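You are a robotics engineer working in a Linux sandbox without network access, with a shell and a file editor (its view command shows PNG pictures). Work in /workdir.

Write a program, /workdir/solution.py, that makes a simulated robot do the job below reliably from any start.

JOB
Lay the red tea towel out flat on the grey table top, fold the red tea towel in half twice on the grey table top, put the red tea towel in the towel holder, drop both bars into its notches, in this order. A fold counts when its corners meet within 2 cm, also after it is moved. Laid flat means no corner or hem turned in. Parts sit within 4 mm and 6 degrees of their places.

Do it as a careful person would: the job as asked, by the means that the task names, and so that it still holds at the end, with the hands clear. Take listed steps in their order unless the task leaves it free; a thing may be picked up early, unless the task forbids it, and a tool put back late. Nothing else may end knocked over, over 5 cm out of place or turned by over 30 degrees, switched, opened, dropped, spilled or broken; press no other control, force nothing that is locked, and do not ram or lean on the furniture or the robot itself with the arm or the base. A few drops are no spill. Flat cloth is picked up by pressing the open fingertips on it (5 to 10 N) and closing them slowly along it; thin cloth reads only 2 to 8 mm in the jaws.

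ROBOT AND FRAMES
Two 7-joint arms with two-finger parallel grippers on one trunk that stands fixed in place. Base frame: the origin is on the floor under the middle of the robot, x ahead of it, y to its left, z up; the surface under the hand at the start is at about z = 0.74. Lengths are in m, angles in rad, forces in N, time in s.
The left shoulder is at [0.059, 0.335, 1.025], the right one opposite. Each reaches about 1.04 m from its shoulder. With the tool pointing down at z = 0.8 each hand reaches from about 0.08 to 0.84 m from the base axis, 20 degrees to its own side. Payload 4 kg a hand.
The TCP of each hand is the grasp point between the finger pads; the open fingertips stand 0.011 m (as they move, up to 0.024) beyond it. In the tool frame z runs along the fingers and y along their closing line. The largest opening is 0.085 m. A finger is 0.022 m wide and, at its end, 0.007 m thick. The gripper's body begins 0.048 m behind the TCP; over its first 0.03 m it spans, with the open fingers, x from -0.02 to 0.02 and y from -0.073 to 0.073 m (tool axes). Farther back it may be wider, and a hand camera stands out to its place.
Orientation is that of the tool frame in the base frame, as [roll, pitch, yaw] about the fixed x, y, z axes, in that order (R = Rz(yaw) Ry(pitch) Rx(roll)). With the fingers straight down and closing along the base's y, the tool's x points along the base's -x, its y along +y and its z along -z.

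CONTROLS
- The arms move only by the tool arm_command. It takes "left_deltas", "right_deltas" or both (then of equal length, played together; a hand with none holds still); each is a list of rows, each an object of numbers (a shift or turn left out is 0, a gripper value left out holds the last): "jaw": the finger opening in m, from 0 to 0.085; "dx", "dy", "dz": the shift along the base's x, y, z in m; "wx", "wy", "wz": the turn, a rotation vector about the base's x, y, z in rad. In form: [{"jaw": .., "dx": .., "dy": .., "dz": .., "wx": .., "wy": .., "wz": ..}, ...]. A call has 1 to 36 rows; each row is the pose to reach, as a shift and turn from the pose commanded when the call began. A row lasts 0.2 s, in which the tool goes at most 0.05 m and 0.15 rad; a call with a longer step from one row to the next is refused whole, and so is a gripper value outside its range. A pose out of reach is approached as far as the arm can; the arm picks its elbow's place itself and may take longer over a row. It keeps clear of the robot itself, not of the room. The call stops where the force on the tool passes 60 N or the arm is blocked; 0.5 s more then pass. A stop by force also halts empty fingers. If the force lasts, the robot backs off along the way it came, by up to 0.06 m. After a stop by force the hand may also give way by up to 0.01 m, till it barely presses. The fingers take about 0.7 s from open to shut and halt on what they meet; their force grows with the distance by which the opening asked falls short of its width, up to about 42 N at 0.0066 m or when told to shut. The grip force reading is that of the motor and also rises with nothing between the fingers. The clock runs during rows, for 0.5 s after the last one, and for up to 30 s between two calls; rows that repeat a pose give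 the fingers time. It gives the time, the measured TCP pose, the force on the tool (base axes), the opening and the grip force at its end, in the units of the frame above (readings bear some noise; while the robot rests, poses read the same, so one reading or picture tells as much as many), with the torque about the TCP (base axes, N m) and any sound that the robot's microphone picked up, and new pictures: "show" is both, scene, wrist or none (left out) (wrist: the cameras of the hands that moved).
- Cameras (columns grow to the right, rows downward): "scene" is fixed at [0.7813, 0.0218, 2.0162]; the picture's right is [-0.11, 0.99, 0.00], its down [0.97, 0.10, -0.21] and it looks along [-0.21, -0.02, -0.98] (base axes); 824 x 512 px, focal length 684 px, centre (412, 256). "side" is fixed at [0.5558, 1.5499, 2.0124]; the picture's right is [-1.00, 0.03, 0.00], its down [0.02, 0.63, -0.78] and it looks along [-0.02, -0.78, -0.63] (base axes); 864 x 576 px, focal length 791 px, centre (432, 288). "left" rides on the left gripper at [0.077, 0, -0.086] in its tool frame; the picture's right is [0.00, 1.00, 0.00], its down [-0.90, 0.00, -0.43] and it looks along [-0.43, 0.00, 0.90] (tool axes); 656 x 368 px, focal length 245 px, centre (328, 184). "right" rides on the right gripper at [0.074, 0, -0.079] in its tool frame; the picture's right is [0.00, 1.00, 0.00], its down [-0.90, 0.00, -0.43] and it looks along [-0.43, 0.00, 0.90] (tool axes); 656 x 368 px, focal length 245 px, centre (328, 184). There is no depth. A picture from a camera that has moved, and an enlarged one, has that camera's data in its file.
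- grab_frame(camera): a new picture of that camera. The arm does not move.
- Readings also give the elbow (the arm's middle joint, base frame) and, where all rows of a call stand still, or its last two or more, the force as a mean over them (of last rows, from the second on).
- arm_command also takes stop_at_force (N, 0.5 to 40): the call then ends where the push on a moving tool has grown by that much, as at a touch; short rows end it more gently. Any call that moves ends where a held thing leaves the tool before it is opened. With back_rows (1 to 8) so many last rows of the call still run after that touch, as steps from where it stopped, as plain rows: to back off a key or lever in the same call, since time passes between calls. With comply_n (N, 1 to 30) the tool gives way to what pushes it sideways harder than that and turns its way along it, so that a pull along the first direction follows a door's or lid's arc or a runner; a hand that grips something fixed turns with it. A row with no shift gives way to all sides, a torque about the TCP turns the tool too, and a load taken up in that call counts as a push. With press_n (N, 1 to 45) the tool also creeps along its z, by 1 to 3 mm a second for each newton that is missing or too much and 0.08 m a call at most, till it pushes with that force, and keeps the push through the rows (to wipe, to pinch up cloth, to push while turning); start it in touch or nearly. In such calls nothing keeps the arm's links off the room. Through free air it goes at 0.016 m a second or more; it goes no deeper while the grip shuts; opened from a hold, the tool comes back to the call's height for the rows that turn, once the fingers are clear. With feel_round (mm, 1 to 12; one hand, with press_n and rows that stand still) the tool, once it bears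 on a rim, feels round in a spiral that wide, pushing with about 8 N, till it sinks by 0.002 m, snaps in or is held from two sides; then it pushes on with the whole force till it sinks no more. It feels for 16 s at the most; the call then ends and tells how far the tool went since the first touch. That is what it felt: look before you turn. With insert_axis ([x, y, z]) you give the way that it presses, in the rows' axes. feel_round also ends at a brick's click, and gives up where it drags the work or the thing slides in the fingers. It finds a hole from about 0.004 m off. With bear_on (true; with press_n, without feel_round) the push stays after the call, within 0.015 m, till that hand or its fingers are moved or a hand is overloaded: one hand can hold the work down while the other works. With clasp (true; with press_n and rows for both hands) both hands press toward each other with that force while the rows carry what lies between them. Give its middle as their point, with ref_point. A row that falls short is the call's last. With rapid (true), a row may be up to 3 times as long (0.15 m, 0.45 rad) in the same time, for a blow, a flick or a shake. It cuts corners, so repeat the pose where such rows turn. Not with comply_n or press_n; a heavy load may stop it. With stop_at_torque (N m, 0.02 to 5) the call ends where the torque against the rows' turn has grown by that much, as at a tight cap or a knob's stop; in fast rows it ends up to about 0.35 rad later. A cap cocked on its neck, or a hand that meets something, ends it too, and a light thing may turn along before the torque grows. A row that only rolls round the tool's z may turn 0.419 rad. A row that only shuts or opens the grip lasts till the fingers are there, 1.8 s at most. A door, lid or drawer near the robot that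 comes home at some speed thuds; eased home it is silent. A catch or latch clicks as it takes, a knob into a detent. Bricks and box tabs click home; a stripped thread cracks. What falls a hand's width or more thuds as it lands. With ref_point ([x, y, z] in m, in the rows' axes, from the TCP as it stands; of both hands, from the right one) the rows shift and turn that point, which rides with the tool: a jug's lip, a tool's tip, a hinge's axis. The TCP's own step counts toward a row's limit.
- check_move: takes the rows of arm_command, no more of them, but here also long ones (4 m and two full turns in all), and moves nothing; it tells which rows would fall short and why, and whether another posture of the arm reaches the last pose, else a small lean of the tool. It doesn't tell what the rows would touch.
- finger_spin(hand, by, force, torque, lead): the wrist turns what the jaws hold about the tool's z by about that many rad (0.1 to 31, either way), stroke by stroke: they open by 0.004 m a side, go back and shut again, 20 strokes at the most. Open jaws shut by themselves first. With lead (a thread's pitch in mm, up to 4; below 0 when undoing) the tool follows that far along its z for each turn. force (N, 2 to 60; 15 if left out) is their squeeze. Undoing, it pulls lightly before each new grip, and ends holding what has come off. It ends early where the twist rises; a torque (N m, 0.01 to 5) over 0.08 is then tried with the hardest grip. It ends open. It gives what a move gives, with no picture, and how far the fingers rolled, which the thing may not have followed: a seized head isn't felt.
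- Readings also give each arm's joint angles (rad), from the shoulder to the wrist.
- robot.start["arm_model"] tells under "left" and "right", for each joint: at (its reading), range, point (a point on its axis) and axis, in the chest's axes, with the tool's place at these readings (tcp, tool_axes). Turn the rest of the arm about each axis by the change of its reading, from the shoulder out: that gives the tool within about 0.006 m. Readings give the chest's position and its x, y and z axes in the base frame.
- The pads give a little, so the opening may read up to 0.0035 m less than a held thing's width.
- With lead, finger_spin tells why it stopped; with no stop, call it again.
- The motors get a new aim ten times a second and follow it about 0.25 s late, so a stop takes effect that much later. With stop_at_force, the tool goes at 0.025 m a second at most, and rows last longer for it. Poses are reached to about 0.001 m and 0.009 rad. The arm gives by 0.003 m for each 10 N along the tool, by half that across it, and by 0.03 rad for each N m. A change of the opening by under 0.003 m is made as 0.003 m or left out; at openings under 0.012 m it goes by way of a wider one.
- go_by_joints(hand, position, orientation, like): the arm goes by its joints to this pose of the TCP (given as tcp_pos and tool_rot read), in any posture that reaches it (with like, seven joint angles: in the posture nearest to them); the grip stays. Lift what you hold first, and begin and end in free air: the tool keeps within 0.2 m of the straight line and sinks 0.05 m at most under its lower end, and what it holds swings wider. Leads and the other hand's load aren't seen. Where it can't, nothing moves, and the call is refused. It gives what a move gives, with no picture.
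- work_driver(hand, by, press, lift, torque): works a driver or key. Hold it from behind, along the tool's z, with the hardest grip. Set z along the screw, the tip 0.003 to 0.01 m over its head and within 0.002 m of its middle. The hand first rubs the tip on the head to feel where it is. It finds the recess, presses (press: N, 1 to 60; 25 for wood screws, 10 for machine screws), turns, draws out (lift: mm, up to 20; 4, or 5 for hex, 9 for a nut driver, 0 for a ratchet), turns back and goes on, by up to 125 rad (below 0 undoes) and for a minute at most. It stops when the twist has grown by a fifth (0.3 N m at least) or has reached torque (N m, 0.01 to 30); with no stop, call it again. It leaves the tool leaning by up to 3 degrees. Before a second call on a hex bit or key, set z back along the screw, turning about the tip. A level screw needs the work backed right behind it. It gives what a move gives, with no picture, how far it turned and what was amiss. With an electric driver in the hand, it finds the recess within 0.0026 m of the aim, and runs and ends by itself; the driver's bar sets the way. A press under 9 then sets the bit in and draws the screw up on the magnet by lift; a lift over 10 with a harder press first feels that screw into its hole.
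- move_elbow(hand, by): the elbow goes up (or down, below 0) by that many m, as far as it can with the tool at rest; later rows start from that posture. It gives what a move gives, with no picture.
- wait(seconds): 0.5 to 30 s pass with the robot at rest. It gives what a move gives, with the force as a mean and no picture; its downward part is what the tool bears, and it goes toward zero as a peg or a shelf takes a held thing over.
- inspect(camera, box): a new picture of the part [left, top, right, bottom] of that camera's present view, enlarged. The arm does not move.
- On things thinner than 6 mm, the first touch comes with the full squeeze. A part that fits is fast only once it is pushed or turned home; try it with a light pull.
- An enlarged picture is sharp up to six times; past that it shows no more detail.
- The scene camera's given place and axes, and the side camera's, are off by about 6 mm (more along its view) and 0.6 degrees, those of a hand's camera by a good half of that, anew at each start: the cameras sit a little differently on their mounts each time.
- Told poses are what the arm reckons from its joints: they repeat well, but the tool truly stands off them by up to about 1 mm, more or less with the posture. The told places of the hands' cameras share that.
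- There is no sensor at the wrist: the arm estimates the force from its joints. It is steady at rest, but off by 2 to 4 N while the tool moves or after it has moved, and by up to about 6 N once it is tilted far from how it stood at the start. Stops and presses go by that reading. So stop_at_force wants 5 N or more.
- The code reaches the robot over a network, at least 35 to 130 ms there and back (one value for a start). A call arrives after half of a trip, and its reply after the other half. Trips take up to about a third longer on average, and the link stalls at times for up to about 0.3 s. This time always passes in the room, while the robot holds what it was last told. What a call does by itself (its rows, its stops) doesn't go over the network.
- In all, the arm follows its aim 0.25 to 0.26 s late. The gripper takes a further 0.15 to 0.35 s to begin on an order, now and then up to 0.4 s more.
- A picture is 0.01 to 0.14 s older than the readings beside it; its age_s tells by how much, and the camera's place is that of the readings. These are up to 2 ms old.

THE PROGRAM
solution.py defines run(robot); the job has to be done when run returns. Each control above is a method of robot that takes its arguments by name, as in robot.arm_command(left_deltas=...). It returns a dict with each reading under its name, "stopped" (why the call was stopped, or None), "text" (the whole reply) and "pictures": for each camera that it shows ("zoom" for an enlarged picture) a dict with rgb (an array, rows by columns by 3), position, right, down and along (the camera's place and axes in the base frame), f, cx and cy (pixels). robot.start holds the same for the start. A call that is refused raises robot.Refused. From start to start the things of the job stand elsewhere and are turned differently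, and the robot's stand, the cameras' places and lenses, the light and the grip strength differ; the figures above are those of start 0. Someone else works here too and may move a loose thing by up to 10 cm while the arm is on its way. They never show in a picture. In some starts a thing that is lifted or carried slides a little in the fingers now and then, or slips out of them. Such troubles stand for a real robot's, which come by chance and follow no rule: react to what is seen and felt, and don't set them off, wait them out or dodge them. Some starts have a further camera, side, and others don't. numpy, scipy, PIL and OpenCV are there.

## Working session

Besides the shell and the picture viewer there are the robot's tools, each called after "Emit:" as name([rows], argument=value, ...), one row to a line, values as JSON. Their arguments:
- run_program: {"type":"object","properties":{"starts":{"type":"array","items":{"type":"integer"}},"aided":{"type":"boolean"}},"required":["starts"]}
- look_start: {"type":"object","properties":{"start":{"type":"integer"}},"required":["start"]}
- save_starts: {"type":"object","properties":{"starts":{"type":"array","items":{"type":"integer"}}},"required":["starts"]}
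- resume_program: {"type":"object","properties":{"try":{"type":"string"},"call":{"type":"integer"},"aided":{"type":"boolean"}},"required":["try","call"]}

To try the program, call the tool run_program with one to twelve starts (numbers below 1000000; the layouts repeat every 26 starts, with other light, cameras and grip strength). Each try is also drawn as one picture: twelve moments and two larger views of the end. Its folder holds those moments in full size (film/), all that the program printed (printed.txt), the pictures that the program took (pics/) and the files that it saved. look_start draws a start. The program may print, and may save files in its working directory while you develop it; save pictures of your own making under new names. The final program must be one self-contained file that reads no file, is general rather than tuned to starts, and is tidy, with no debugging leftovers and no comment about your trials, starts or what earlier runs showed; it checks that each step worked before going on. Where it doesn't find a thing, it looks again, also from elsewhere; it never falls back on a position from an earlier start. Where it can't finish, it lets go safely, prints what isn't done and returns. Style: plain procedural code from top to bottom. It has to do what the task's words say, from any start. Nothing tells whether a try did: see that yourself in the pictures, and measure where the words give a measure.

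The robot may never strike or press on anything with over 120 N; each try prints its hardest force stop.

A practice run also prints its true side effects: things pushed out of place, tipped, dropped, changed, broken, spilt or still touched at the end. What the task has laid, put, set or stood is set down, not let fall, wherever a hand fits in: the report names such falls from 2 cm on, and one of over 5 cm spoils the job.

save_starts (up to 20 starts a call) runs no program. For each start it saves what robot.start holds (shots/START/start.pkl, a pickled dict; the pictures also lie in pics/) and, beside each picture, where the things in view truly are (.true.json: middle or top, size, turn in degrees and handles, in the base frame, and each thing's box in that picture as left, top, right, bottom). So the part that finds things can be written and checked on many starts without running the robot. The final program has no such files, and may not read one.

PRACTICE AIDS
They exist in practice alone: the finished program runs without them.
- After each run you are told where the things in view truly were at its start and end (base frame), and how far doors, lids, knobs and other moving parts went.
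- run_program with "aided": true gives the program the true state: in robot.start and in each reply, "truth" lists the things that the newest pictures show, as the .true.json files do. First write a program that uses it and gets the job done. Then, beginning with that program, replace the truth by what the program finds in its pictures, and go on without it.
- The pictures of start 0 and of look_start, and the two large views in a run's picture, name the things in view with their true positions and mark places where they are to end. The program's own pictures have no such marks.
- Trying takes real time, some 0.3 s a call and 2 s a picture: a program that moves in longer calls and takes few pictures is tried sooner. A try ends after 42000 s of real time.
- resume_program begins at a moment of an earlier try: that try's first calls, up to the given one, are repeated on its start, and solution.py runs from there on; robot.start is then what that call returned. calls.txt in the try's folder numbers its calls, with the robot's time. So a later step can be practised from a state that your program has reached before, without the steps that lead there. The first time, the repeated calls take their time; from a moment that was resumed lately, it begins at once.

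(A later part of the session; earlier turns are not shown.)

```bash
cd /workdir; cat fold.py main.py dev.py exp.py solution.py
```

```text
# ---------------------------------------------------------------- folding

def pinch_ridge(spots, yaws, leans, gap):
    """Presses both fingertips of each hand on the cloth and shuts them evenly, so that a ridge rises at its spot."""
    goals = {}
    for hand, xy in spots.items():
        lean = reach_lean(hand, at(xy, 0.0), leans[hand], way=along(yaws[hand]), most=0.5)
        if lean is None:
            raise Retry("out of reach")
        low = 0.008 - finger_short(gap) + 0.011 * math.sin(norm(lean))
        goals[hand] = [{"tip": at(xy, 0.06), "yaw": yaws[hand], "lean": lean, "jaw": gap}, {"tip": at(xy, 0.02)}, {"tip": at(xy, low)}]
    move(goals, speed=0.18)
    play({h: [{**S[h], "jaw": gap * k} for k in [1.0] * 6 + list(np.linspace(1, 0, 8)[1:]) + [0.0]] for h in spots}, press_n=8)
    for h in spots: jaws(h, "shut")
    st("shut")
    return min(width(hand) for hand in spots)


def first_fold(box):
    """Lifts the flat towel by its long middle line, so that it hangs doubled, and draws it in over the table's edge."""
    middle, way = box["middle"], box["way"]
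    for inset, gap in ((0.016, 0.034), (0.022, 0.04), (0.016, 0.046)):
        spots = {h: middle + SIDE[h] * way * (box["length"] / 2 - inset) for h in HANDS}
        yaws = {h: pick_yaw(h, at(spots[h], 0.0), across(way), near=side_yaw(h)) for h in HANDS}
        if pinch_ridge(spots, yaws, dict.fromkeys(HANDS, (0.0, 0.0)), gap) > FIRM:
            break
        log("weak ridge")
        let_go(jaw=gap)
    else:
        raise Retry("the towel's middle cannot be pinched")
    span = norm(S["left"]["tip"] - S["right"]["tip"])
    hang = pair(middle[0], 0.21, span - 0.006)
    for hand in HANDS:
        hang[hand]["yaw"] = side_yaw(hand)
    move(hang, speed=0.15); st("hang")
    check_hold(*HANDS)
    draw_in(span - 0.003, SHORT / 2, S["table"]["front"] + SHORT / 2 - 0.01)
    let_go(jaw=0.03)


def second_fold(box):
    """Lifts the doubled towel by its short middle line till it hangs, and lays it down toward the holder."""
    middle, way, table = box["middle"], box["way"], S["table"]
    outer = "left" if table["middle"] > -0.03 else "right"
    inner, out = OTHER[outer], -across(way)
    spots = {outer: middle + out * (box["breadth"] / 2 - P["out2"]), inner: middle - out * (box["breadth"] / 2 - P["in2"])}
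    yaws = {outer: heading(out) + math.pi, inner: heading(out) + math.pi - SIDE[inner] * math.pi}
    upright = dict.fromkeys(HANDS, (0.0, 0.0))
    move({h: {"tip": at(spots[h] + SIDE[h] * way * aside, 0.1), "yaw": yaws[h], "lean": (0.0, 0.0), "jaw": P["gap2"]} for h, aside in ((inner, 0.0), (outer, 0.2))})
    S["swing"][outer] = P["swing"]
    for hand in HANDS:
        set_elbow(hand, [S[hand]])
    if pinch_ridge({inner: spots[inner]}, yaws, upright, P["gap2"]) < 0.0035:
        raise Retry("the towel's two layers cannot be pinched")
    if P["snaps"]: zoom("side", at(middle, 0), 0.2, "in")
    if P["twist0"]: move({inner: {"tip": S[inner]["tip"] + 0.005 * UP, "lean": -SIDE[inner] * way * P["twist0"]}})
    if pinch_ridge({outer: spots[outer]}, yaws, upright, P["gap2"]) < FIRM:
        raise Retry("the towel's middle cannot be pinched")
    if P["snaps"]: zoom("side", at(middle, 0), 0.2, "out")
    start, span = (spots["left"] + spots["right"]) / 2, norm(spots["left"] - spots["right"]) + P["taut"]
    end = np.array([max(start[0], min(S["holder"][0] - 0.03, 0.58)), np.clip(-0.05 if outer == "left" else -0.22, table["middle"] - 0.23, table["middle"] - 0.04)])
    aside = start[0] - end[0]
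    points = [(at(start, height), 0.0) for height in (0.07, 0.17, 0.26)]
    points += [(at(end + [aside * part, y], height), ahead * P["ahead"]) for part, y, height, ahead in
               ((0.6, 0.34, 0.26, 1.0), (0.5, 0.25, 0.2, 1.0), (0.3, 0.13, 0.11, 0.7), (0.0, 0.02, 0.025, 0.0), (0.0, 0.0, 0.012, 0.0))]
    legs = [{h: {"tip": point + [(span if h == outer else -span) / 2, 0.0, 0.0], "yaw": yaws[h] - heading(out), "lean": (0.0, ahead - SIDE[h] * P['twist'])}
             for h in HANDS} for point, ahead in points]
    for part in (legs[:1], legs[1:4], legs[4:]):
        move(together(*part), speed=0.15); st("fold2"); log("gaps", gaps())
        if P["snaps"]: zoom("side", (S["left"]["tip"] + S["right"]["tip"]) / 2 + [0, 0.05, -0.05], 0.2, "fold2")
        check_hold(*HANDS)
    move({h: [{"jaw": 0.03}, {}, {}, {}, {"tip": at(S[h]["tip"], 0.055)}, {"tip": at(S[h]["tip"][:2] + [0.0, SIDE[h] * 0.25 * (h == outer)], 0.12)}] for h in HANDS})
    S["swing"][outer] = 0.0
    move({h: {"tip": at([table["front"] + 0.05, y], 0.2), "yaw": math.pi, "lean": (0.0, 0.0)} for h, y in (("left", max(end[1], -0.1) + 0.42), ("right", end[1] - 0.2 * (outer == "right")))})
    return end + [0.0, LONG / 4], np.array([0.0, -1.0])


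def see_stack(middle, way, base=0.0):
    """Looks at the twice folded towel from above; gives the rectangle that fits it."""
    for _ in range(3):
        pic = look({"right": {**over("right", middle, heading(way) + 1.5 * math.pi, 0.32, 0.2), "jaw": 0.085}})["right"]
        view = cloth_view([pic], middle - 0.3, middle + 0.3, base + 0.008)
        if view is None:
            break
        show("stack", view, pics=[pic]); log("gaps", gaps())
        if view["free"].all() and norm(view["middle"] - middle) < 0.04:
            return outline_box(view, way)
        middle = view["middle"]
    raise Retry("the towel is not where it was")


def trail(hold, course, end, down):
    """Points (xy, course) on which to lead the towel, like a trailer, until it lies straight along down behind end."""
    axle, path = hold - 0.17 * along(course), []
    while (end - hold) @ along(down) > 0 and len(path) < 250:
        wish = down - math.atan((axle - end) @ across(along(down)) / 0.12)
        hold = hold + 0.005 * along(course + np.clip(2.5 * wrap(wish - course), -0.9, 0.9))
        course += wrap(heading(hold - axle) - course)
        axle = hold - 0.17 * along(course)
        path.append((hold, course))
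    return path[::-6][::-1]


def into_holder(box):
    """Takes the folded towel by the middle of its fold and leads it over the holder's side wall, its open end trailing."""
    way, holder = box["way"], S["holder"]
    down = holder[2] - math.pi / 2
    if not pinch({"right": (box["middle"] + way * box["length"] / 2, -way, P["cdepth"], heading(way) + 1.5 * math.pi)}):
        raise Retry("the folded towel is not firmly held")
    end = holder[:2] + along(down) * (LONG / 4 - 0.035)
    path = trail(S["right"]["tip"][:2], heading(way), end, down)
    goals = []
    for i, (xy, course) in enumerate(path):
        height = min(0.03 * (i + 1.5), np.interp(norm(end - xy), [0.0, 0.03, 0.12, 0.2], [0.024, 0.035, 0.065, P["carry"]]))
        goals.append({"tip": at(xy, height), "yaw": course + 1.5 * math.pi, "lean": (0.0, 0.0)})
    cuts = [0, len(goals) - 12, len(goals) - 7, len(goals)]
    for a, b in zip(cuts, cuts[1:]):
        move({"right": goals[a:b]}, speed=0.12); st("carry"); log("gaps", gaps())
        if P["snaps"]: zoom("scene", S["right"]["tip"] + [0, 0.1, -0.04], 0.22, "carry")
        check_hold("right")
    let_go(["right"], jaw=0.03)
# ---------------------------------------------------------------- the job

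def find_holder():
    """Finds the holder roughly in the first pictures, or else in new ones with the hands moved aside."""
    pics = [S["now"]["pictures"][name] for name in ("scene", "right", "left")]
    for y in (0.45, 0.15, None):
        for pic in pics:
            if (pose := rough_holder(pic, *EVERYWHERE)) is not None:
                return pose
        if y is not None:
            pics = list(look({h: {"tip": at([0.4, SIDE[h] * y], 0.4), "yaw": math.pi} for h in HANDS}).values()) + [grab("scene")]
    raise Trouble("the holder is not found")


def table_edges(pics):
    x, y = S["holder"][:2]
    return np.array([table_edge(pics, (0.12, y + 0.26), (x - 0.1, y + 0.7), 0, 1),
                     table_edge(pics, (x - 0.2, y + 0.55), (x + 0.25, y + 1.0), 1, -1)], float)


def set_zone(near, left, right):
    S["wall"] = left - TABLE[1]
    S["table"] = {"near": near, "front": max(near + 0.035, 0.37), "far": near + TABLE[0], "left": left, "right": right,
                  "middle": max((left + right) / 2, right + LONG / 2 + 0.025)}


def find_zone(scene):
    """Finds the table's near and left edges and the room that holder and bars leave; an edge counts once two looks agree on it."""
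    x, y = S["holder"][:2]
    seen = [table_edges([scene])]
    near, left = np.where(np.isnan(seen[0]), (x - 0.3, y + 0.8), seen[0])
    set_zone(near, left, y + HOLDER[1] / 2)
    edges = np.full(2, np.nan)
    for step in (0.1, 0.03, 0.17, 0.0):
        seen.append(table_edges(survey_pictures(S["table"]["front"] + step)))
        edges = np.where(np.isnan(edges) & (np.abs(seen[-1] - seen[:-1]) < 0.035).any(0), seen[-1], edges)
        log("edges", seen[0], seen[-1])
        if not np.isnan(edges).any():
            break
    else:
        raise Trouble("the table's edges are not found")
    xy = S["holder"][:2] - [0.12, 0.0]
    pic = look({"right": over("right", xy, math.pi, 0.47)})["right"]
    pose = rough_holder(pic, xy - 0.4, xy + 0.4)
    S["holder"] = S["holder"] if pose is None else pose
    ends = [bar[1] + abs(math.sin(bar[2])) * BAR / 2 for bar in rough_bars(pic, xy - 0.4, xy + 0.4)]
    set_zone(*edges, max([p[1] for p in box_corners(S["holder"], HOLDER, 0.0)] + ends))
    log("zone", {k: round(float(v), 3) for k, v in S["table"].items()}, S["holder"], np.array(ends))
import time, pickle, os, re
T0=time.time()
START=int(re.search(r'start(\d+)',os.getcwd()).group(1)) if 'start' in os.getcwd() else -1
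def log(*a):
    with open('log.txt','a') as f: print(*[np.round(x,3).tolist() if isinstance(x,np.ndarray) else round(x,4) if isinstance(x,float) else x for x in a],file=f)
def begin(robot):
    S['robot']=robot; note(robot.start); S['arms']=robot.start['arm_model']
    for h in HANDS: read_hand(h)
    S['cams']=dict(robot.start.get('pictures') or {})
def cam(name):
    if name not in S['cams']:
        S['cams'][name]=note(S['robot'].grab_frame(camera=name))['pictures'][name]
    return S['cams'][name]
def thing(name,key=None):
    return [t for t in S['truth'] if t['name']==name and (key is None or key in t)]
def tc(): return np.array(thing('red tea towel')[0]['own_corners'])
def st(tag):
    n=S['now']; t=thing('red tea towel') if 'truth' in S else None
    log(f"[{tag}] t={n['time_s']} real={time.time()-T0:.0f}", *(f"{h[0]}:{np.round(tip_of(h),3).tolist()} y{math.degrees(S[h]['yaw']):.0f} w={n[h+'_width']} F={n[h+'_contact_force']}" for h in HANDS))
    if t and tag[0]!='_': log('      ',t[0]['own_corners'],t[0]['lies_open'],t[0]['top_z'], {k:v for k,v in t[0].items() if k not in ('name','centre','corners','top_z','own_corners','lies_open','box')} or '')
NS=[0]
def keep(tag,rgb):
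    NS[0]+=1; cv2.imwrite(f'v{NS[0]:02d}_{tag}.jpg',np.clip(rgb,0,255).astype(np.uint8)[...,::-1],[cv2.IMWRITE_JPEG_QUALITY,90])
def zoom(name,c,r,tag=None):
    if name=='side' and 'side' not in S['cams']: name='scene'
    pic=cam(name); u=project(pic,c); k=pic['f']*r/((np.array(c)-pic['position'])@pic['along']); h,w=pic['rgb'].shape[:2]
    b=[max(0,u[0]-k*w/h),max(0,u[1]-k),min(w,u[0]+k*w/h),min(h,u[1]+k)]
    try: p=note(S['robot'].inspect(camera=name,box=[int(x) for x in b]))['pictures']['zoom']
    except Exception as e: log('zoom failed',e); return None
    if tag: keep(tag,p['rgb'])
    return p
def snap(name,tag=None):
    p=note(S['robot'].grab_frame(camera=name))['pictures'][name]
    if tag: keep(tag,p['rgb'])
    return p
def draw(view,tips=(),marks=()):
    im=np.ascontiguousarray(np.clip(view['rgb'],0,255).astype(np.uint8)); im[~view['known']]//=3
    P=lambda p:tuple(int(round(x)) for x in ((np.asarray(p)[:2]-view['low'])/view['cell'])[::-1])
    for p,f in zip(view['outline'][::2],view['free'][::2]): cv2.circle(im,P(p),0,(0,255,0) if f else (255,0,255))
    for t in tips:
        for e in t['edges']: cv2.line(im,P(t['point']),P(t['point']+0.03*e),(0,0,255),1)
        cv2.putText(im,f"{math.degrees(t['angle']):.0f} b{t['blunt']*1000:.0f} w{t['weave']:.1f} {t['runs'][0]*100:.0f}/{t['runs'][1]*100:.0f}",(min(P(t['point'])[0],im.shape[1]-140),P(t['point'])[1]),0,0.45,(0,255,255) if t['clean'] else (255,255,0),1)
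    for m in marks: cv2.circle(im,P(m),4,(0,255,255),1)
    return im
def show(tag,view,tips=(),marks=(),pics=None):
    if view is None: log('no view',tag); return
    if 'truth' in S and thing('red tea towel'): marks=list(marks)+list(tc())
    keep(tag,draw(view,tips,marks))
    if pics: pickle.dump((pics,S.get('truth')),open(f'v{NS[0]:02d}_{tag}.pkl','wb'))
def jaws(h,tag):
    if not P.get('jaws'): return
    p=note(S['robot'].inspect(camera=h,box=[228,150,428,262]))['pictures']['zoom']; keep(tag+h[0],p['rgb'])
P=dict(swing=-0.6,twist0=0.0,twist=0.0,taut=0.001,tries=9,carry=0.07,gap2=0.054,in2=0.018,out2=0.02,ahead=0.0,cdepth=0.027,inset1=0.014,short1=0.024,leanf=0.15,leann=0.3,inset2=0.025,depth2=0.042,outer2=0.008,short2=0.034,hem=0.034,over1=0.0,land1=0.012,open1=0.04,sweep1=0.0,side=0.035,over2=0.0,push2=8,land2=0.018,open2=0.05,sweep2=0.0,jaws=0,rounds=4,snaps=0,sweep=1,until=170,lays=1)
def set_table(tb):
    near=tb[0]-0.345; S['wall']=tb[1]-0.499
    S['table']=dict(right=tb[1]-0.134,near=near,far=tb[0]+0.345,left=tb[1]+0.499,middle=tb[1]+0.183,front=max(near+0.035,0.37))
def gaps():
    if 'truth' not in S or not thing('red tea towel'): return ''
    c=tc(); return np.round([norm(c[i]-c[j]) for i,j in ((0,1),(3,2),(0,3),(1,2),(0,2),(1,3))],3)
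def truth_of(name):
    return [(t['centre'],t['yaw'],t.get('tilt')) for t in thing(name,'centre')] if 'truth' in S else ''
def dump(tag,pic):
    pickle.dump((pic,S.get('truth')),open(f'v{NS[0]:02d}_{tag}.pkl','wb'))
def restore(robot,folder,jaws=None):
    import ast
    S['robot']=robot; note(robot.start); S['cams']={}; S['arms']=robot.start.get('arm_model') or pickle.load(open('/workdir/shots/13/start.pkl','rb'))['arm_model']
    for h in HANDS:
        read_hand(h); S[h]['jaw']=0.0 if width(h)<0.012 else None
    lines=open(f'/workdir/runs/{folder}/log.txt').read().split('\n')
    z=[l for l in lines if l.startswith('zone')][0]
    S['table']=ast.literal_eval(z[5:z.index('}')+1]); S['holder']=np.array(ast.literal_eval(z[z.index('}')+2:z.index(']')+1]))
    S['wall']=S['table']['left']-TABLE[1]
    m=[np.array(ast.literal_eval(l[6:l.index(']')+1])) for l in lines if l.startswith('mount')]
    if m: S['mount']=dict(zip(HANDS,m)); S['calibrated']=True
    with open('log.txt','a') as f:
        print(z,file=f)
        for l in lines:
            if l.startswith('mount'): print(l,file=f)
TR=[]
def trace(rows,options):
    n=S['now']; TR.append((rows,{k:v for k,v in options.items()},{k:v for k,v in n.items() if k.endswith(('angles','elbow','tcp_pos','tool_rot')) or k=='time_s'}))
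    pickle.dump(TR,open('joints.pkl','wb'))
def watch(hand,course):
    low,high=np.transpose(S['arms'][hand]['range']); room=np.minimum(course-low,high-course).min(0); w=wall_gap(hand,course)
    if room.min()<0.05 or w<0.03: log('   watch',hand,'joint',int(room.argmin())+1,float(room.min()),'wall',float(w))
def hem_x(view,y):
    o=view['outline']; p=o[np.abs(o[:,1]-y)<0.012]; return float(np.median(p[p[:,0]<view['middle'][0],0]))
def scoop(jobs,push=7,rows=8):
    goals,paths={},{}
    for h,(edge,depth,outer,lean) in jobs.items():
        gap=depth+outer; xy=edge+[depth-gap/2,0]
        goals[h]=[{'tip':at(xy,0.05),'yaw':side_yaw(h),'lean':(lean(gap),0),'jaw':gap},{'tip':at(xy,0.018)},{'tip':at(xy,0.007-finger_short(gap))}]
        paths[h]=[{'jaw':gap*k,'shift':np.array([gap*(1-k)/2,0,0]),'lean':np.array([lean(gap*k),0])} for k in [1.0]*5+list(np.linspace(1,0,rows)[1:])+[0.0]]
    move(goals,speed=0.18)
    play({h:[{**S[h],'jaw':r['jaw'],'lean':r['lean'],'tip':S[h]['tip']+r['shift']} for r in p] for h,p in paths.items()},press_n=push)
    st('shut')
def rise_of(r): return lambda g: math.asin(min(0.3,r/(g+0.007)))
def lift_look(hands,tag,height=0.06):
    for h in hands: keep(tag+'shut'+h[0],note(S['robot'].inspect(camera=h,box=[188,120,468,277]))['pictures']['zoom']['rgb'])
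    r=move({h:{'tip':at(S[h]['tip'],height)} for h in hands},speed=0.15,show='wrist'); st('lift')
    for h in hands: keep(tag+h[0],r['pictures'][h]['rgb'])
def saved_view(folder):
    import glob
    pics,_=pickle.load(open(sorted(glob.glob(f'/workdir/runs/{folder}/v*_measure.pkl'))[-1],'rb')); return zone_view(pics,0.004)
def jz(h,tag): keep(tag,note(S['robot'].inspect(camera=h,box=[258,150,398,229]))['pictures']['zoom']['rgb'])
def tryit(f,*a,**k):
    try: return f(*a,**k)
    except Retry as e: log('RETRY',str(e)[:70])
def fold2_pose(box,gap,in_in=0.018,in_out=0.022,li=0.2,lo=0.15):
    middle,way=box['middle'],box['way']; outer='left' if S['table']['middle']>-0.03 else 'right'; inner,out=OTHER[outer],-across(way)
    spots={outer:middle+out*(box['breadth']/2-in_out),inner:middle-out*(box['breadth']/2-in_in)}
    yaws={outer:heading(out)+math.pi,inner:heading(out)+math.pi-SIDE[inner]*math.pi}; leans={outer:-out*lo,inner:out*li}
    move({h:[{"tip":at(spots[h]+SIDE[h]*way*0.09,0.08),"yaw":yaws[h],"lean":leans[h],"jaw":gap},{'tip':at(spots[h],0.05)},{'tip':at(spots[h],0.02)},{'tip':at(spots[h],0.008-finger_short(gap)+0.011*math.sin(norm(leans[h])))}] for h in HANDS})
    return spots,inner,outer
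BOX13=dict(middle=np.array([.456,.19]),way=np.array([0,1.]),length=.494,breadth=.1785)
def ridge(spots,gaps_,push,leans=None,rows=8,tag='r'):
    yaws={'left':math.pi,'right':2*math.pi}; leans=leans or dict(left=0,right=0)
    move({h:[{'tip':at(spots[h],0.05),'yaw':yaws[h],'lean':(leans[h],0),'jaw':gaps_[h]},{'tip':at(spots[h],0.02)},{'tip':at(spots[h],0.008-finger_short(gaps_[h])+0.011*abs(leans[h]))}] for h in spots})
    play({h:[{**S[h],'jaw':gaps_[h]*k} for k in [1.0]*6+list(np.linspace(1,0,rows)[1:])+[0.0]] for h in spots},press_n=push); st('shut')
    if 'right' in spots: jz('right',tag)
for f in ('core','find','cloth','fold','bars','main','dev','exp'): exec(open(f'/workdir/{f}.py').read())
def run(robot):
    restore(robot,'030_start13'); P['ahead']=0.6
    try:
        guess=second_fold(BOX13); log('FOLD2'); st('done'); log('gaps',gaps())
        see_holder()
        box=see_stack(*guess)
        into_holder(box); log('IN')
        see_stack(S['holder'][:2],along(S['holder'][2]-math.pi/2),0.008); st('in')
        move({'right':{'tip':at([.54,-.41],.1),'yaw':4.6}}); st('wall test')
        drop_bars(); log('BARS')
    except (Trouble,Retry) as why: log('TROUBLE',why)
```

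```bash
cd /workdir; cat find.py bars.py; cat tools/fake.py; cat tools/f2scan.py
```

```text
# ---------------------------------------------------------------- finding the table, the holder and the bars

def ramp(values, zero, one):
    return np.clip((values - zero) / (one - zero), 0.0, 1.0)


def looks_like(rgb, shown):
    """How much each place looks like the table, the holder's pale wood and a bar's dark wood, from 0 to 1."""
    red, yellow, light = tints(rgb, shown)
    return {"table": ramp(np.hypot(red, yellow), 0.13, 0.07) * ramp(np.abs(light), 0.7, 0.45),
            "holder": ramp(yellow, 0.08, 0.42) * ramp(red, 0.8, 0.6),
            "bar": ramp(red, 0.1, 0.3) * ramp(red, 0.95, 0.75) * ramp(light, -0.05, -0.3) * ramp(yellow - 0.5 * red, 0.25, 0.15)}


def table_edge(pics, low, high, axis, sign):
    """Where between low and high the grey top begins (sign 1) or ends (sign -1) along x (axis 0) or y (axis 1); None if not seen."""
    cell, steps, seen = 0.002, 0.0, 0.0
    for pic in pics:
        rgb, shown = from_above(pic, low, high, 0.0, cell)
        if shown.sum() > 500:
            rgb = cv2.blur(rgb, (7, 1) if axis == 0 else (1, 7))
            grey, plain = looks_like(rgb, shown)["table"] > 0.3, tints(rgb, shown)[0] < 0.4
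            tone, grey, plain, shown = (np.moveaxis(a, axis, 0)[::-sign] for a in (np.log(rgb + 6.0), grey, plain, shown))
            shown = ndimage.binary_erosion(shown[:-4] & shown[4:], np.ones((1, 9)))
            change = np.minimum(np.linalg.norm(tone[4:] - tone[:-4], axis=2), 0.15)
            steps, seen = steps + (change * (shown & grey[:-4] & plain[4:])).sum(1), seen + shown.sum(1)
    rows = np.arange(low[axis], high[axis], cell)[::-sign][2:-2]
    step = steps / np.maximum(seen, 100) * np.ones(len(rows))
    sharp = np.flatnonzero(step > max(0.05, 0.7 * step.max()))
    return float(np.mean(rows[sharp[sharp < sharp[0] + 5]])) if len(sharp) else None


def best_match(pic, kind, low, high, height, shape, ring, angles):
    """Candidates (score, x, y, angle), the best first, for a filled rectangle of that kind with a clear ring round it."""
    cell = 0.004
    rgb, shown = from_above(pic, low, high, height, cell)
    likeness = looks_like(cv2.GaussianBlur(rgb, (0, 0), 0.5), shown)[kind].astype(np.float32)
    field = np.where(shown, likeness - 0.5, 0.0).astype(np.float32)
    reach = np.arange(-(k := int(norm(shape) / 2 / cell) + 8), k + 1) * cell
    x, y = np.meshgrid(reach, reach, indexing="ij")
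    scores = []
    for angle in angles:
        out = np.maximum(np.abs(x * math.cos(angle) + y * math.sin(angle)) - shape[0] / 2, np.abs(y * math.cos(angle) - x * math.sin(angle)) - shape[1] / 2)
        inside, outside = (out < 0) & (out > -0.012), (out > 0.004) & (out < 0.004 + ring)
        scores.append(cv2.filter2D(field, -1, (inside / inside.sum() - outside / outside.sum()).astype(np.float32), borderType=cv2.BORDER_CONSTANT))
    score, turned = np.max(scores, 0), np.argmax(scores, 0)
    peaks = np.argwhere((score == ndimage.maximum_filter(score, 7)) & (score > 0.3))
    return sorted(((score[i, j], low[0] + i * cell, low[1] + j * cell, angles[turned[i, j]]) for i, j in peaks), reverse=True)


def placed(pose, points):
    """Points given in a thing's own axes, in the base frame."""
    return pose[:2] + np.outer(points[:, 0], along(pose[2])) + np.outer(points[:, 1], across(along(pose[2])))


def fit_edges(pic, kind, pose, model):
    """Refines a pose (x, y, angle, height of the foot) by edge points (u, v, top, bottom, outward u, outward v); None if they don't fit."""
    pose, model, eye = np.array(pose, float), np.array(model, float), np.array(pic["position"])
    rgb, shown = from_above(pic, pose[:2] - 0.3, pose[:2] + 0.3, 0.0, 0.004)
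    for reach in (0.021, 0.006, 0.003):
        steps = np.arange(-reach - 0.003, reach + 0.0031, 0.00025)
        points, normals = placed(pose, model), placed(np.r_[0.0, 0.0, pose[2]], model[:, 4:])
        z = TOP + np.where(np.sum((eye[:2] - points) * normals, 1) < 0, model[:, 2], model[:, 3])
        xy = points[:, None] + steps[:, None] * normals[:, None]
        colours, free = sample(pic, np.dstack([xy, np.broadcast_to(z[:, None] + pose[3], xy.shape[:2])]))
        like = looks_like(np.vstack([colours.reshape(-1, 3), rgb[shown]]), np.r_[np.zeros(free.size, bool), np.ones(shown.sum(), bool)])
        like = like[kind][:free.size].reshape(free.shape)
        slope = np.abs(ndimage.gaussian_filter1d(colours[..., 0] - colours[..., 2], 3, axis=1, order=1, mode="nearest"))
        edge = (slope / (np.median(slope.max(1)) + 1e-6))[:, 12:-12] * ramp(like[:, :-24] - like[:, 24:], 0.1, 0.4)
        edge *= free[:, :-24] & free[:, 24:]
        good = edge.max(1) > 0.35
        if min(np.sum(good & (model[:, 4:] @ side > 0.5)) for side in ((1, 0), (-1, 0), (0, 1), (0, -1))) < 3:
            return None
        rays = ((points + steps[12:-12][edge.argmax(1)][:, None] * normals - eye[:2]) / (eye[2] - z - pose[3])[:, None])[good]

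        def misfit(p):
            return np.sum((eye[:2] + rays * (eye[2] - z[good] - p[3])[:, None] - placed(p, model[good])) * normals[good], 1)

        fit = optimize.least_squares(misfit, pose, loss="soft_l1" if reach > 0.01 else "cauchy", f_scale=0.0006)
        pose = fit.x
    S["fit"] = (kind, int(good.sum()), len(good), round(float(np.median(np.abs(fit.fun))), 5))
    return pose if np.median(np.abs(fit.fun)) < 0.0012 and good.mean() > 0.35 else None


def rough_holder(pic, low, high):
    """The holder's pose (x, y, angle of its short sides, 0), or None."""
    found = best_match(pic, "holder", low, high, RIM, HOLDER, 0.016, np.radians(np.arange(-45, 46, 3)))
    return np.r_[found[0][1:], 0.0] if found else None


def exact_holder(pic, pose):
    clear = [v for v in np.linspace(-0.156, 0.156, 53) if abs(abs(v) - NOTCH_AT - 0.003) > 0.032]
    model = [(s * HOLDER[0] / 2, v, RIM, 0.0, s, 0) for s in (-1, 1) for v in clear]
    model += [(u, s * HOLDER[1] / 2, RIM, 0.0, 0, s) for s in (-1, 1) for u in np.linspace(-0.11, 0.11, 25)]
    return fit_edges(pic, "holder", pose, model)


def rough_bars(pic, low, high):
    """The poses (x, y, angle, height of the foot) of the bars that the picture shows, the plainest first."""
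    found, bars = [], []
    for foot in (0.0, 0.02, NOTCH_FLOOR - 0.004, 0.055):
        matches = best_match(pic, "bar", low, high, foot + CAP / 2, (BAR, SHAFT), 0.008, np.radians(np.arange(-88, 91, 2)))
        found += [(*match, foot) for match in matches]
    for score, *pose in sorted(found, reverse=True):
        if score > 0.42 and all(abs((pose[:2] - b[:2]) @ across(along(b[2]))) > 0.025 or abs(wrap(pose[2] - b[2], math.pi)) > 0.4 for b in bars):
            bars.append(np.array(pose))
    return bars[:2]


def exact_bar(pic, pose):
    model = [(u, s * SHAFT / 2, (CAP + SHAFT) / 2, (CAP - SHAFT) / 2, 0, s) for s in (-1, 1) for u in np.linspace(-0.105, 0.105, 12)]
    model += [(s * BAR / 2, v, CAP - 0.001, 0.001, s, 0) for s in (-1, 1) for v in np.linspace(-0.007, 0.007, 10)]
    return fit_edges(pic, "bar", pose, model)
# ---------------------------------------------------------------- the bars

def box_corners(pose, size, height):
    """The corners of a level rectangle round a pose."""
    return [at(p, height) for p in placed(pose, np.array([[-1, -1], [-1, 1], [1, 1], [1, -1]]) * size / 2)]


def see_holder():
    """Measures the holder from above with the right hand's camera; gives its pose and the enlarged picture."""
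    for tries in range(5):
        guess = S["holder"]
        jaw = 0.0 if holds("right") else 0.085
        pic = look({"right": {**over("right", guess[:2], math.pi, 0.44 + 0.02 * tries, 0.22), "jaw": jaw}})["right"]
        pose = rough_holder(pic, guess[:2] - 0.35, guess[:2] + 0.35)
        if pose is not None and norm(pose[:2] - guess[:2]) < 0.025:
            pic = enlarged("right", pic, box_corners(pose, HOLDER + (0.13, 0.08), RIM))
            exact = exact_holder(pic, pose)
            keep("holder", pic["rgb"]); dump("holder", pic); log("holder", pose, exact is not None and exact.round(4).tolist(), S.get("fit"), truth_of("towel holder"))
            if exact is not None:
                S["holder"] = np.r_[exact[:3], 0.0]
                return S["holder"], pic
        elif pose is None:
            pose = rough_holder(grab("scene"), *EVERYWHERE)
        S["holder"] = guess if pose is None else pose
    raise Trouble("the holder is not found")


def notch_line(holder, side):
    """The pose of a bar that sits in the holder's left (side 1) or right (side -1) pair of notches."""
    return np.r_[holder[:2] + side * NOTCH_AT * across(along(holder[2])), holder[2], NOTCH_FLOOR - (CAP - SHAFT) / 2]


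def lies_on(bar, line):
    return norm(bar[:2] - line[:2]) < 0.05 and abs((bar[:2] - line[:2]) @ across(along(line[2]))) < 0.015 and abs(wrap(bar[2] - line[2], math.pi)) < 0.1


def is_seated(pic, line):
    bar = exact_bar(pic, line)
    log("seated?", None if bar is None else (bar - line).round(4).tolist(), S.get("fit"))
    return bar is not None and bool(np.all(np.abs(np.r_[(bar - line)[:2] @ turn([0, 0, line[2]])[:2, :2], (bar - line)[2:]]) < [0.003, 0.004, 0.025, 0.005]))


def loose_bars(holder, taken):
    """Yields rough poses of bars that are not in their notches, looking in one place after the other."""
    for offset in ((-0.2, 0.0), (0.0, 0.0), None, (-0.1, 0.25), (0.2, 0.0)):
        if offset is None:
            bars = rough_bars(grab("scene"), *EVERYWHERE)
        else:
            xy = holder[:2] + offset
            bars = rough_bars(look({"right": {**over("right", xy, math.pi, 0.4), "jaw": 0.05}})["right"], xy - 0.35, xy + 0.35)
        log("bars at", offset, [b.round(3).tolist() for b in bars])
        yield from (bar for bar in sorted(bars, key=lambda b: (b[3] < 0.03, b[0])) if not any(lies_on(bar, line) for line in taken))


def see_bar(guess):
    """Measures a bar from close above; None if it is not there."""
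    for _ in range(3):
        yaw = math.pi + wrap(guess[2] + math.pi / 2, math.pi)
        pic = look({"right": {**over("right", guess[:2], yaw, guess[3] + 0.24, 0.1), "jaw": 0.05}})["right"]
        bars = rough_bars(pic, guess[:2] - 0.28, guess[:2] + 0.28)
        bar = min(bars, key=lambda b: norm(b[:2] - guess[:2]) + 2 * abs((b[:2] - guess[:2]) @ across(along(guess[2]))), default=None)
        if bar is None:
            return None
        if norm(bar[:2] - guess[:2]) < 0.025:
            pic = enlarged("right", pic, box_corners(bar, np.array([BAR + 0.07, 0.12]), bar[3]))
            exact = exact_bar(pic, bar)
            keep("bar", pic["rgb"]); dump("bar", pic); log("bar", bar, exact is not None and exact.round(4).tolist(), S.get("fit"), truth_of("dark wooden bar"))
            if exact is not None:
                return np.r_[exact[:3], exact[3] if exact[3] > 0.006 else 0.0]
        guess = bar
    return None


def bar_grip(pose, yaw, offset, pitch, lift=0.0):
    """The hand's goal on a bar's shaft, so far from its middle and leaning along it by pitch."""
    tip = at(pose[:2] + offset * along(yaw), pose[3] + CAP / 2 + lift) + (0.008 - 0.008 * abs(pitch)) * tool_axes(yaw, pitch * along(yaw))[:, 2]
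    return {"tip": tip, "yaw": yaw, "lean": pitch * along(yaw)}


def plan_grip(bar, line, holder):
    """Yaws at the bar and at its notches, offset and pitch with which the arm reaches both and the fingers clear the prongs."""
    prongs = placed(holder, np.array([(u * HOLDER[0] / 2, v * NOTCH_AT + w) for u in (-1, 1) for v in (-1, 1) for w in (-0.02, 0.0, 0.02)]))
    plans = []
    for yaws in ((wrap(bar[2], math.pi) + i * math.pi, line[2] + j * math.pi) for i in range(3) for j in range(3)):
        for offset in np.linspace(-0.06, 0.06, 13):
            near = np.abs((prongs - bar[:2] - offset * along(yaws[0])) @ np.array([along(yaws[0]), across(along(yaws[0]))]).T)
            touches = np.any((near[:, 0] < 0.026) & (near[:, 1] < 0.054))
            for pitch in np.linspace(-0.5, 0.5, 11):
                plans.append((abs(offset) * 8 + abs(pitch) + touches + 0.05 * abs(yaws[0] - yaws[1]) + 0.1 * abs(yaws[1] - math.pi), *yaws, offset, pitch))
    for _, first, second, offset, pitch in sorted(plans):
        goals = [bar_grip(pose, yaw, offset, pitch, lift) for pose, yaw in ((bar, first), (line, second)) for lift in (0.0, 0.08)]
        spans = [posture("right", g["tip"], tool_axes(g["yaw"], g["lean"])) for g in goals]
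        if all(0.277 < s < 0.71 and b < 1.88 for s, b in spans) and all(yaw_room("right", g["tip"], g["yaw"]) > 0.3 for g in goals):
            return first, second, offset, pitch
    raise Retry("a bar is out of reach")


def lower(goal):
    """Lowers the right hand gently to its goal; gives by how much something keeps it higher."""
    move({"right": goal}, speed=0.02, stop_at_force=6)
    return tip_of("right")[2] - goal["tip"][2]


def check_bar_held():
    if not SHAFT - 0.005 < width("right") < SHAFT + 0.002:
        raise Retry("the bar is not in the hand")


def rise(height):
    move({"right": {"tip": at(S["right"]["tip"], max(height, S["right"]["tip"][2] - TOP))}})


def set_bar(bar, side):
    """Takes a bar and lowers it into a pair of notches, shifting it lengthwise if an end cap lands on the prongs."""
    line = notch_line(S["holder"], side)
    first, second, offset, pitch = plan_grip(bar, line, S["holder"])
    log("plan", first, second, offset, pitch)
    move({"right": [{**bar_grip(bar, first, offset, pitch, 0.09), "jaw": 0.026}, bar_grip(bar, first, offset, pitch, 0.025)]})
    if lower(bar_grip(bar, first, offset, pitch)) > 0.005:
        raise Retry("the fingers met something beside the bar")
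    move({"right": [{"jaw": 0.0}, {}, {}, {}]})
    check_bar_held()
    carry = CARRY - line[3]
    pic = move({"right": [bar_grip(bar, first, offset, pitch, max(0.01, CARRY - bar[3])), bar_grip(line, second, offset, pitch, carry)]},
               speed=0.12, show="wrist")["pictures"]["right"]
    check_bar_held()
    seen = rough_holder(pic, line[:2] - 0.35, line[:2] + 0.35)
    log("holder still?", None if seen is None else (seen - S["holder"]).round(3).tolist(), truth_of("dark wooden bar"))
    if seen is None or norm(seen[:2] - S["holder"][:2]) > 0.012 or abs(seen[2] - S["holder"][2]) > 0.06:
        line = notch_line(see_holder()[0], side)
        second += wrap(line[2] - second, math.pi)
    move({"right": [bar_grip(line, second, offset, pitch, carry), bar_grip(line, second, offset, pitch, 0.032)]}, speed=0.12)
    check_bar_held()
    heights = []
    for shift in (0.0, 0.003, -0.003, 0.006, -0.006, 0.01, -0.01, 0.0):
        goal = bar_grip(line, second, offset + shift, pitch)
        if heights:
            move({"right": [{"tip": S["right"]["tip"] + 0.005 * UP}, {"tip": goal["tip"] + (heights[-1] + 0.005) * UP}]})
        heights.append(lower(goal)); log("shift", shift, "high", heights[-1])
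        if heights[-1] < max(0.007, heights[0] - 0.006):
            return


def drop_bars():
    """Goes on until the pictures show a bar seated in each pair of notches."""
    for _ in range(8):
        try:
            holder, pic = see_holder()
            lines = {side: notch_line(holder, side) for side in (-1, 1)}
            bars = rough_bars(pic, holder[:2] - 0.25, holder[:2] + 0.25)
            seated = [side for side, line in lines.items() if is_seated(pic, line)]
            taken = [side for side, line in lines.items() if side in seated or any(lies_on(bar, line) for bar in bars)]
            log("seated", seated, "taken", taken)
            if len(seated) == 2:
                return
            side = next(s for s in lines if s not in (seated if len(taken) == 2 else taken))
            guesses = [lines[side]] if side in taken else loose_bars(holder, [lines[s] for s in taken])
            bar = next((b for b in map(see_bar, guesses) if b is not None), None)
            if bar is None:
                raise Retry("no loose bar is seen")
            set_bar(bar, side)
        except Retry as why:
            log("again:", str(why)[:70])
            if holds("right"):
                lower({"tip": at(S["right"]["tip"], 0.003)})
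        move({"right": [{"jaw": 0.026}, {}, {}, {}]})
        rise(0.14)
    raise Trouble("the bars are not both in their notches")
# kinematic dry run (least-change IK) of the fold / carry / look / bar motions for all table places
import pickle,sys
for f in ('core','find','cloth','fold','bars','main','dev'): exec(open(f'/workdir/{f}.py').read())
L=[]
def log(*a): L.append(a)
def st(*a): pass
def gaps(): return ''
def trace(*a): pass
def keep(*a): pass
def dump(*a): pass
def watch(*a): pass
def close_look(aims):
    look({h: {**over(h, t["point"] + 0.02 * t["inward"], yaw, 0.225, 0.24), "jaw": 0.07} for h, (t, yaw) in aims.items()}); return {h:t for h,(t,y) in aims.items()}
class Fake:
    class Refused(Exception): pass
    def __init__(s,start):
        s.q={h:np.array(start[h+'_joint angles'],float) for h in HANDS}; s.t=0; s.stat={}; s.jaw=dict.fromkeys(HANDS,0.085); s.grip=0.004
    def rep(s):
        d={'stopped':None,'text':'','time_s':s.t,'chest position':[0,0,1.025],'pictures':{h:{'position':np.zeros(3),'right':UP,'down':UP,'along':UP,'rgb':0} for h in HANDS}}
        for h in HANDS:
            p,ax,_=arm_at(h,s.q[h]); d.update({h+'_tcp_pos':p[-1],h+'_tool_rot':Rotation.from_matrix(ax).as_euler('xyz'),h+'_width':max(s.grip,s.jaw[h]),h+'_joint angles':s.q[h].tolist()})
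        return d
    def grab_frame(s,camera): return s.rep()
    def tally(s):
        x=s.stat; x['gap']=min(x.get('gap',9),clearance(s.q)); x['wall']=min(x.get('wall',9),wall_gap('right',[s.q['right']]))
        for h in HANDS:
            lo,hi=np.transpose(S['arms'][h]['range']); room=np.minimum(s.q[h]-lo,hi-s.q[h])
            if room.min()<x.get('room',(9,))[0]: x['room']=(room.min(),h[0]+str(room.argmin()+1))
    def go_by_joints(s,hand,position,orientation,like):
        dev=norm(arm_at(hand,(s.q[hand]+like)/2)[0][-1]-position); s.stat['dev']=max(s.stat.get('dev',0),dev*(1 if holds(hand) else 0.3)); s.q[hand]=np.array(like); s.stat['n']=s.stat.get('n',0)+1; s.t+=2; s.tally(); return s.rep()
    def arm_command(s,**k):
        hs=[h for h in HANDS if h+'_deltas' in k]; base={h:arm_at(h,s.q[h]) for h in hs}; prev={h:np.zeros(6) for h in hs}; n=len(k[hs[0]+'_deltas']); assert 1<=n<=36
        for i in range(n):
            for h in hs:
                row=k[h+'_deltas'][i]; v=np.array([row[x] for x in ('dx','dy','dz','wx','wy','wz')]); s.jaw[h]=row.get('jaw',s.jaw[h]); assert 0<=s.jaw[h]<=0.085
                assert norm(v[:3]-prev[h][:3])<=0.05 and norm(turn_vector(turn(v[3:])@turn(prev[h][3:]).T))<=0.15,(v,prev); prev[h]=v
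                for _ in range(3):
                    p,ax,J=arm_at(h,s.q[h]); e=np.r_[base[h][0][-1]+v[:3]-p[-1],turn_vector(turn(v[3:])@base[h][1]@ax.T)]
                    s.q[h]=s.q[h]+J.T@np.linalg.solve(J@J.T+1e-5*np.eye(6),e)
            s.tally()
        s.t+=0.2*n+0.5
        return s.rep()
def stage(name,fn):
    S['robot'].stat={}; r=None
    try: r=fn(); err=''
    except Retry as e: err='!!'+str(e)
    x=S['robot'].stat; room=x.get('room',(9,''))
    print(f" {name}:"+(f"g{x['gap']*1000:.0f}" if x.get('gap',9)<0.06 else '')+(f"w{x['wall']*1000:.0f}" if x.get('wall',9)<0.05 else '')+(f"[{room[1]} {room[0]:.2f}]" if room[0]<0.1 else '')+(f"e{x['n']}" if 'n' in x else '')+(f"d{x['dev']*1000:.0f}" if x.get('dev',0)>0.004 else '')+''.join('FLIP' for h in HANDS if abs(S['robot'].q[h][2])>1.4)+err,end='',flush=True); return r
LAY={0:(.578,.026),1:(.678,-.424),4:(.578,-.374),5:(.678,.026),6:(.778,.026),7:(.578,-.174),9:(.728,-.324),10:(.728,-.024),13:(.628,-.024),15:(.678,-.074),17:(.578,-.274),11:(.778,-.224),8:(.628,-.224),14:(.778,-.124)}
def setup(i):
    tb=LAY[i]; start=pickle.load(open(f'/workdir/shots/{i}/start.pkl','rb')); S['arms']=start['arm_model']; S['now']=start
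    for h in HANDS: S.pop(h,None)
    S['robot']=Fake(start); note(S['robot'].rep())
    for h in HANDS: read_hand(h)
    set_table(tb); S['holder']=np.array([tb[0]-.06,tb[1]-.3,0,0]); return tb
if __name__=='__main__':
  only=sys.argv[1].split(',') if len(sys.argv)>1 else None
  for kv in sys.argv[2:]: P[kv.split('=')[0]]=float(kv.split('=')[1])
  want=lambda k: only is None or k in only
  for i in LAY:
    tb=setup(i); T=S['table']; print(tb,end='')
    stage('sv',survey_pictures); m=np.array([T['front']+SHORT/2,T['middle']])
    ends=[dict(point=np.array([T['front']+.02,T['middle']+k*.245]),inward=unit([1,-k]),clean=True) for k in (1,-1)]
    if want('flat'):
      _zv,_ft=zone_view,find_tips
      zone_view=lambda *a:None; show=lambda *a,**k:None
      for holder in HANDS:
        def seq():
            global find_tips,zone_view
            move({OTHER[holder]: park(OTHER[holder], T['middle'])})
            take_tip(holder,dict(point=np.array([tb[0]-.1,T['middle']+.05*SIDE[holder]]),inward=along(1.0+i),clean=True))
            y=np.clip(0.0,T['middle']-.15,T['middle']+.15)
            find_tips=lambda v:[dict(point=np.array([T['near']+.07,y]),inward=along(0.2*SIDE[holder]),clean=True)]; zone_view=lambda *a:1
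            take_lowest(holder); zone_view=lambda *a:None
            lay_diagonal(OTHER[holder]); k=HANDS[i%2]; hand_over(OTHER[k])
            find_tips=lambda v:[dict(point=S[k]['tip'][:2]+[-.26,-SIDE[k]*.39],inward=unit([1,SIDE[k]*.2]),clean=True,angle=1.5,weave=1)]; zone_view=lambda *a:1
            take_peak(OTHER[k]); zone_view=lambda *a:None
            span=stretch(OTHER[k],.39,.38,LONG); draw_in(span,SHORT,T['front']+SHORT-.015,.014); let_go(); survey_pictures()
        stage('open'+holder[0],seq)
      zone_view,find_tips=_zv,_ft
      stage('cal',lambda:[look({h: over(h, m+[0,SIDE[h]*.16], side_yaw(h) + SIDE[h] * by, height, 0.2) for h in HANDS}) for by, height in ((0.0, 0.26), (math.pi / 2, 0.3), (math.pi, 0.26), (math.pi, 0.44), (math.pi / 2, 0.44))]+[survey_pictures(),look({h: over(h, m+[0,SIDE[h]*.2], side_yaw(h), 0.27, 0.2) for h in HANDS})])
      stage('hem',lambda:lay_from_hem(ends,0.0))
      def drop(hs):
        move(pair(T['near']+.08,.39,.38,yaw=math.pi,lean=(0,0),jaw=0.0))
        for h in hs: S[h]['jaw']=0.04
        put_down()
      stage('pd',lambda:[drop(x) for x in ([],['left'],['right'])])
    if want('fold'):
      stage('f1',lambda:[survey_pictures(),first_fold(dict(middle=m,way=np.array([0,1.]),length=LONG,breadth=SHORT))])
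      m=np.array([T['front']+SHORT/4,T['middle']]); survey_pictures(); look({h: over(h, m+[0,SIDE[h]*.2], side_yaw(h), 0.27, 0.2) for h in HANDS})
      g=stage('f2',lambda:second_fold(dict(middle=m,way=np.array([0,1.]),length=LONG,breadth=.178)))
      if g:
        stage('lk',lambda:[look({'right':over('right',S['holder'][:2],math.pi,.44,.22)}),look({"right": over("right", g[0], heading(g[1]) + 1.5 * math.pi, 0.32, 0.2)})])
        stage('in',lambda:into_holder(dict(middle=g[0],way=g[1],length=LONG/2,breadth=SHORT/2)))
    if want('bars'):
      move({'left':park('left',T['middle'])}); S['robot'].grip=SHAFT; rough_holder=lambda *a:S['holder']
      for side,dx,dy,a in ((-1,-.17,0.05,1.5),(1,-.24,-0.01,1.65)):
        def seq():
            look({'right':{**over('right',S['holder'][:2],math.pi,.44,.22),'jaw':.085}}); look({"right": over("right", S['holder'][:2]-[.2,0], math.pi, 0.4)})
            bar=np.r_[S['holder'][:2]+[dx,dy],a,0]
            look({"right":over("right", bar[:2], math.pi + wrap(bar[2] + math.pi / 2, math.pi), 0.24, 0.1)})
            set_bar(bar,side); move({"right": [{"jaw": 0.026}, {}, {}, {}]}); rise(0.14)
        stage('bar',seq)
    print()
import sys
args=sys.argv[1:]; sys.argv=['x']
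src=open('/workdir/tools/fake.py').read().split("if __name__")[0]; exec(src)
_cl=clearance
def armgap(joints):
    B=[]
    for h in HANDS:
        p=arm_at(h,joints[h])[0]; B.append(np.vstack([np.linspace(p[6],p[5],5),np.linspace(p[5],p[3],9),np.linspace(p[3],p[1],8)]))
    D=np.linalg.norm(B[0][:,None]-B[1],axis=2); D[:6,:6]=9; return D.min()-2*ARM_RADIUS
def clearance(j): return 1
def tally(s):
    x=s.stat; x['gap']=min(x.get('gap',9),armgap(s.q)); x['hand']=min(x.get('hand',9),_cl(s.q)); x['wall']=min(x.get('wall',9),wall_gap('right',[s.q['right']]))
    for h in HANDS:
        lo,hi=np.transpose(S['arms'][h]['range']); room=np.minimum(s.q[h]-lo,hi-s.q[h])
        if room.min()<x.get('room',(9,))[0]: x['room']=(room.min(),h[0]+str(room.argmin()+1))
Fake.tally=tally
for a in args:
    for kv in a.split(','): P[kv.split('=')[0]]=float(kv.split('=')[1])
    print(a)
    for i in LAY:
        tb=setup(i); T=S['table']; m=np.array([T['front']+SHORT/4,T['middle']]); look({h: over(h, m+[0,SIDE[h]*.2], side_yaw(h), 0.27, 0.2) for h in HANDS})
        stage('',lambda:second_fold(dict(middle=m,way=np.array([0,1.]),length=LONG,breadth=.178))); print('h%d'%(1000*S['robot'].stat['hand']),end='')
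    print()
```

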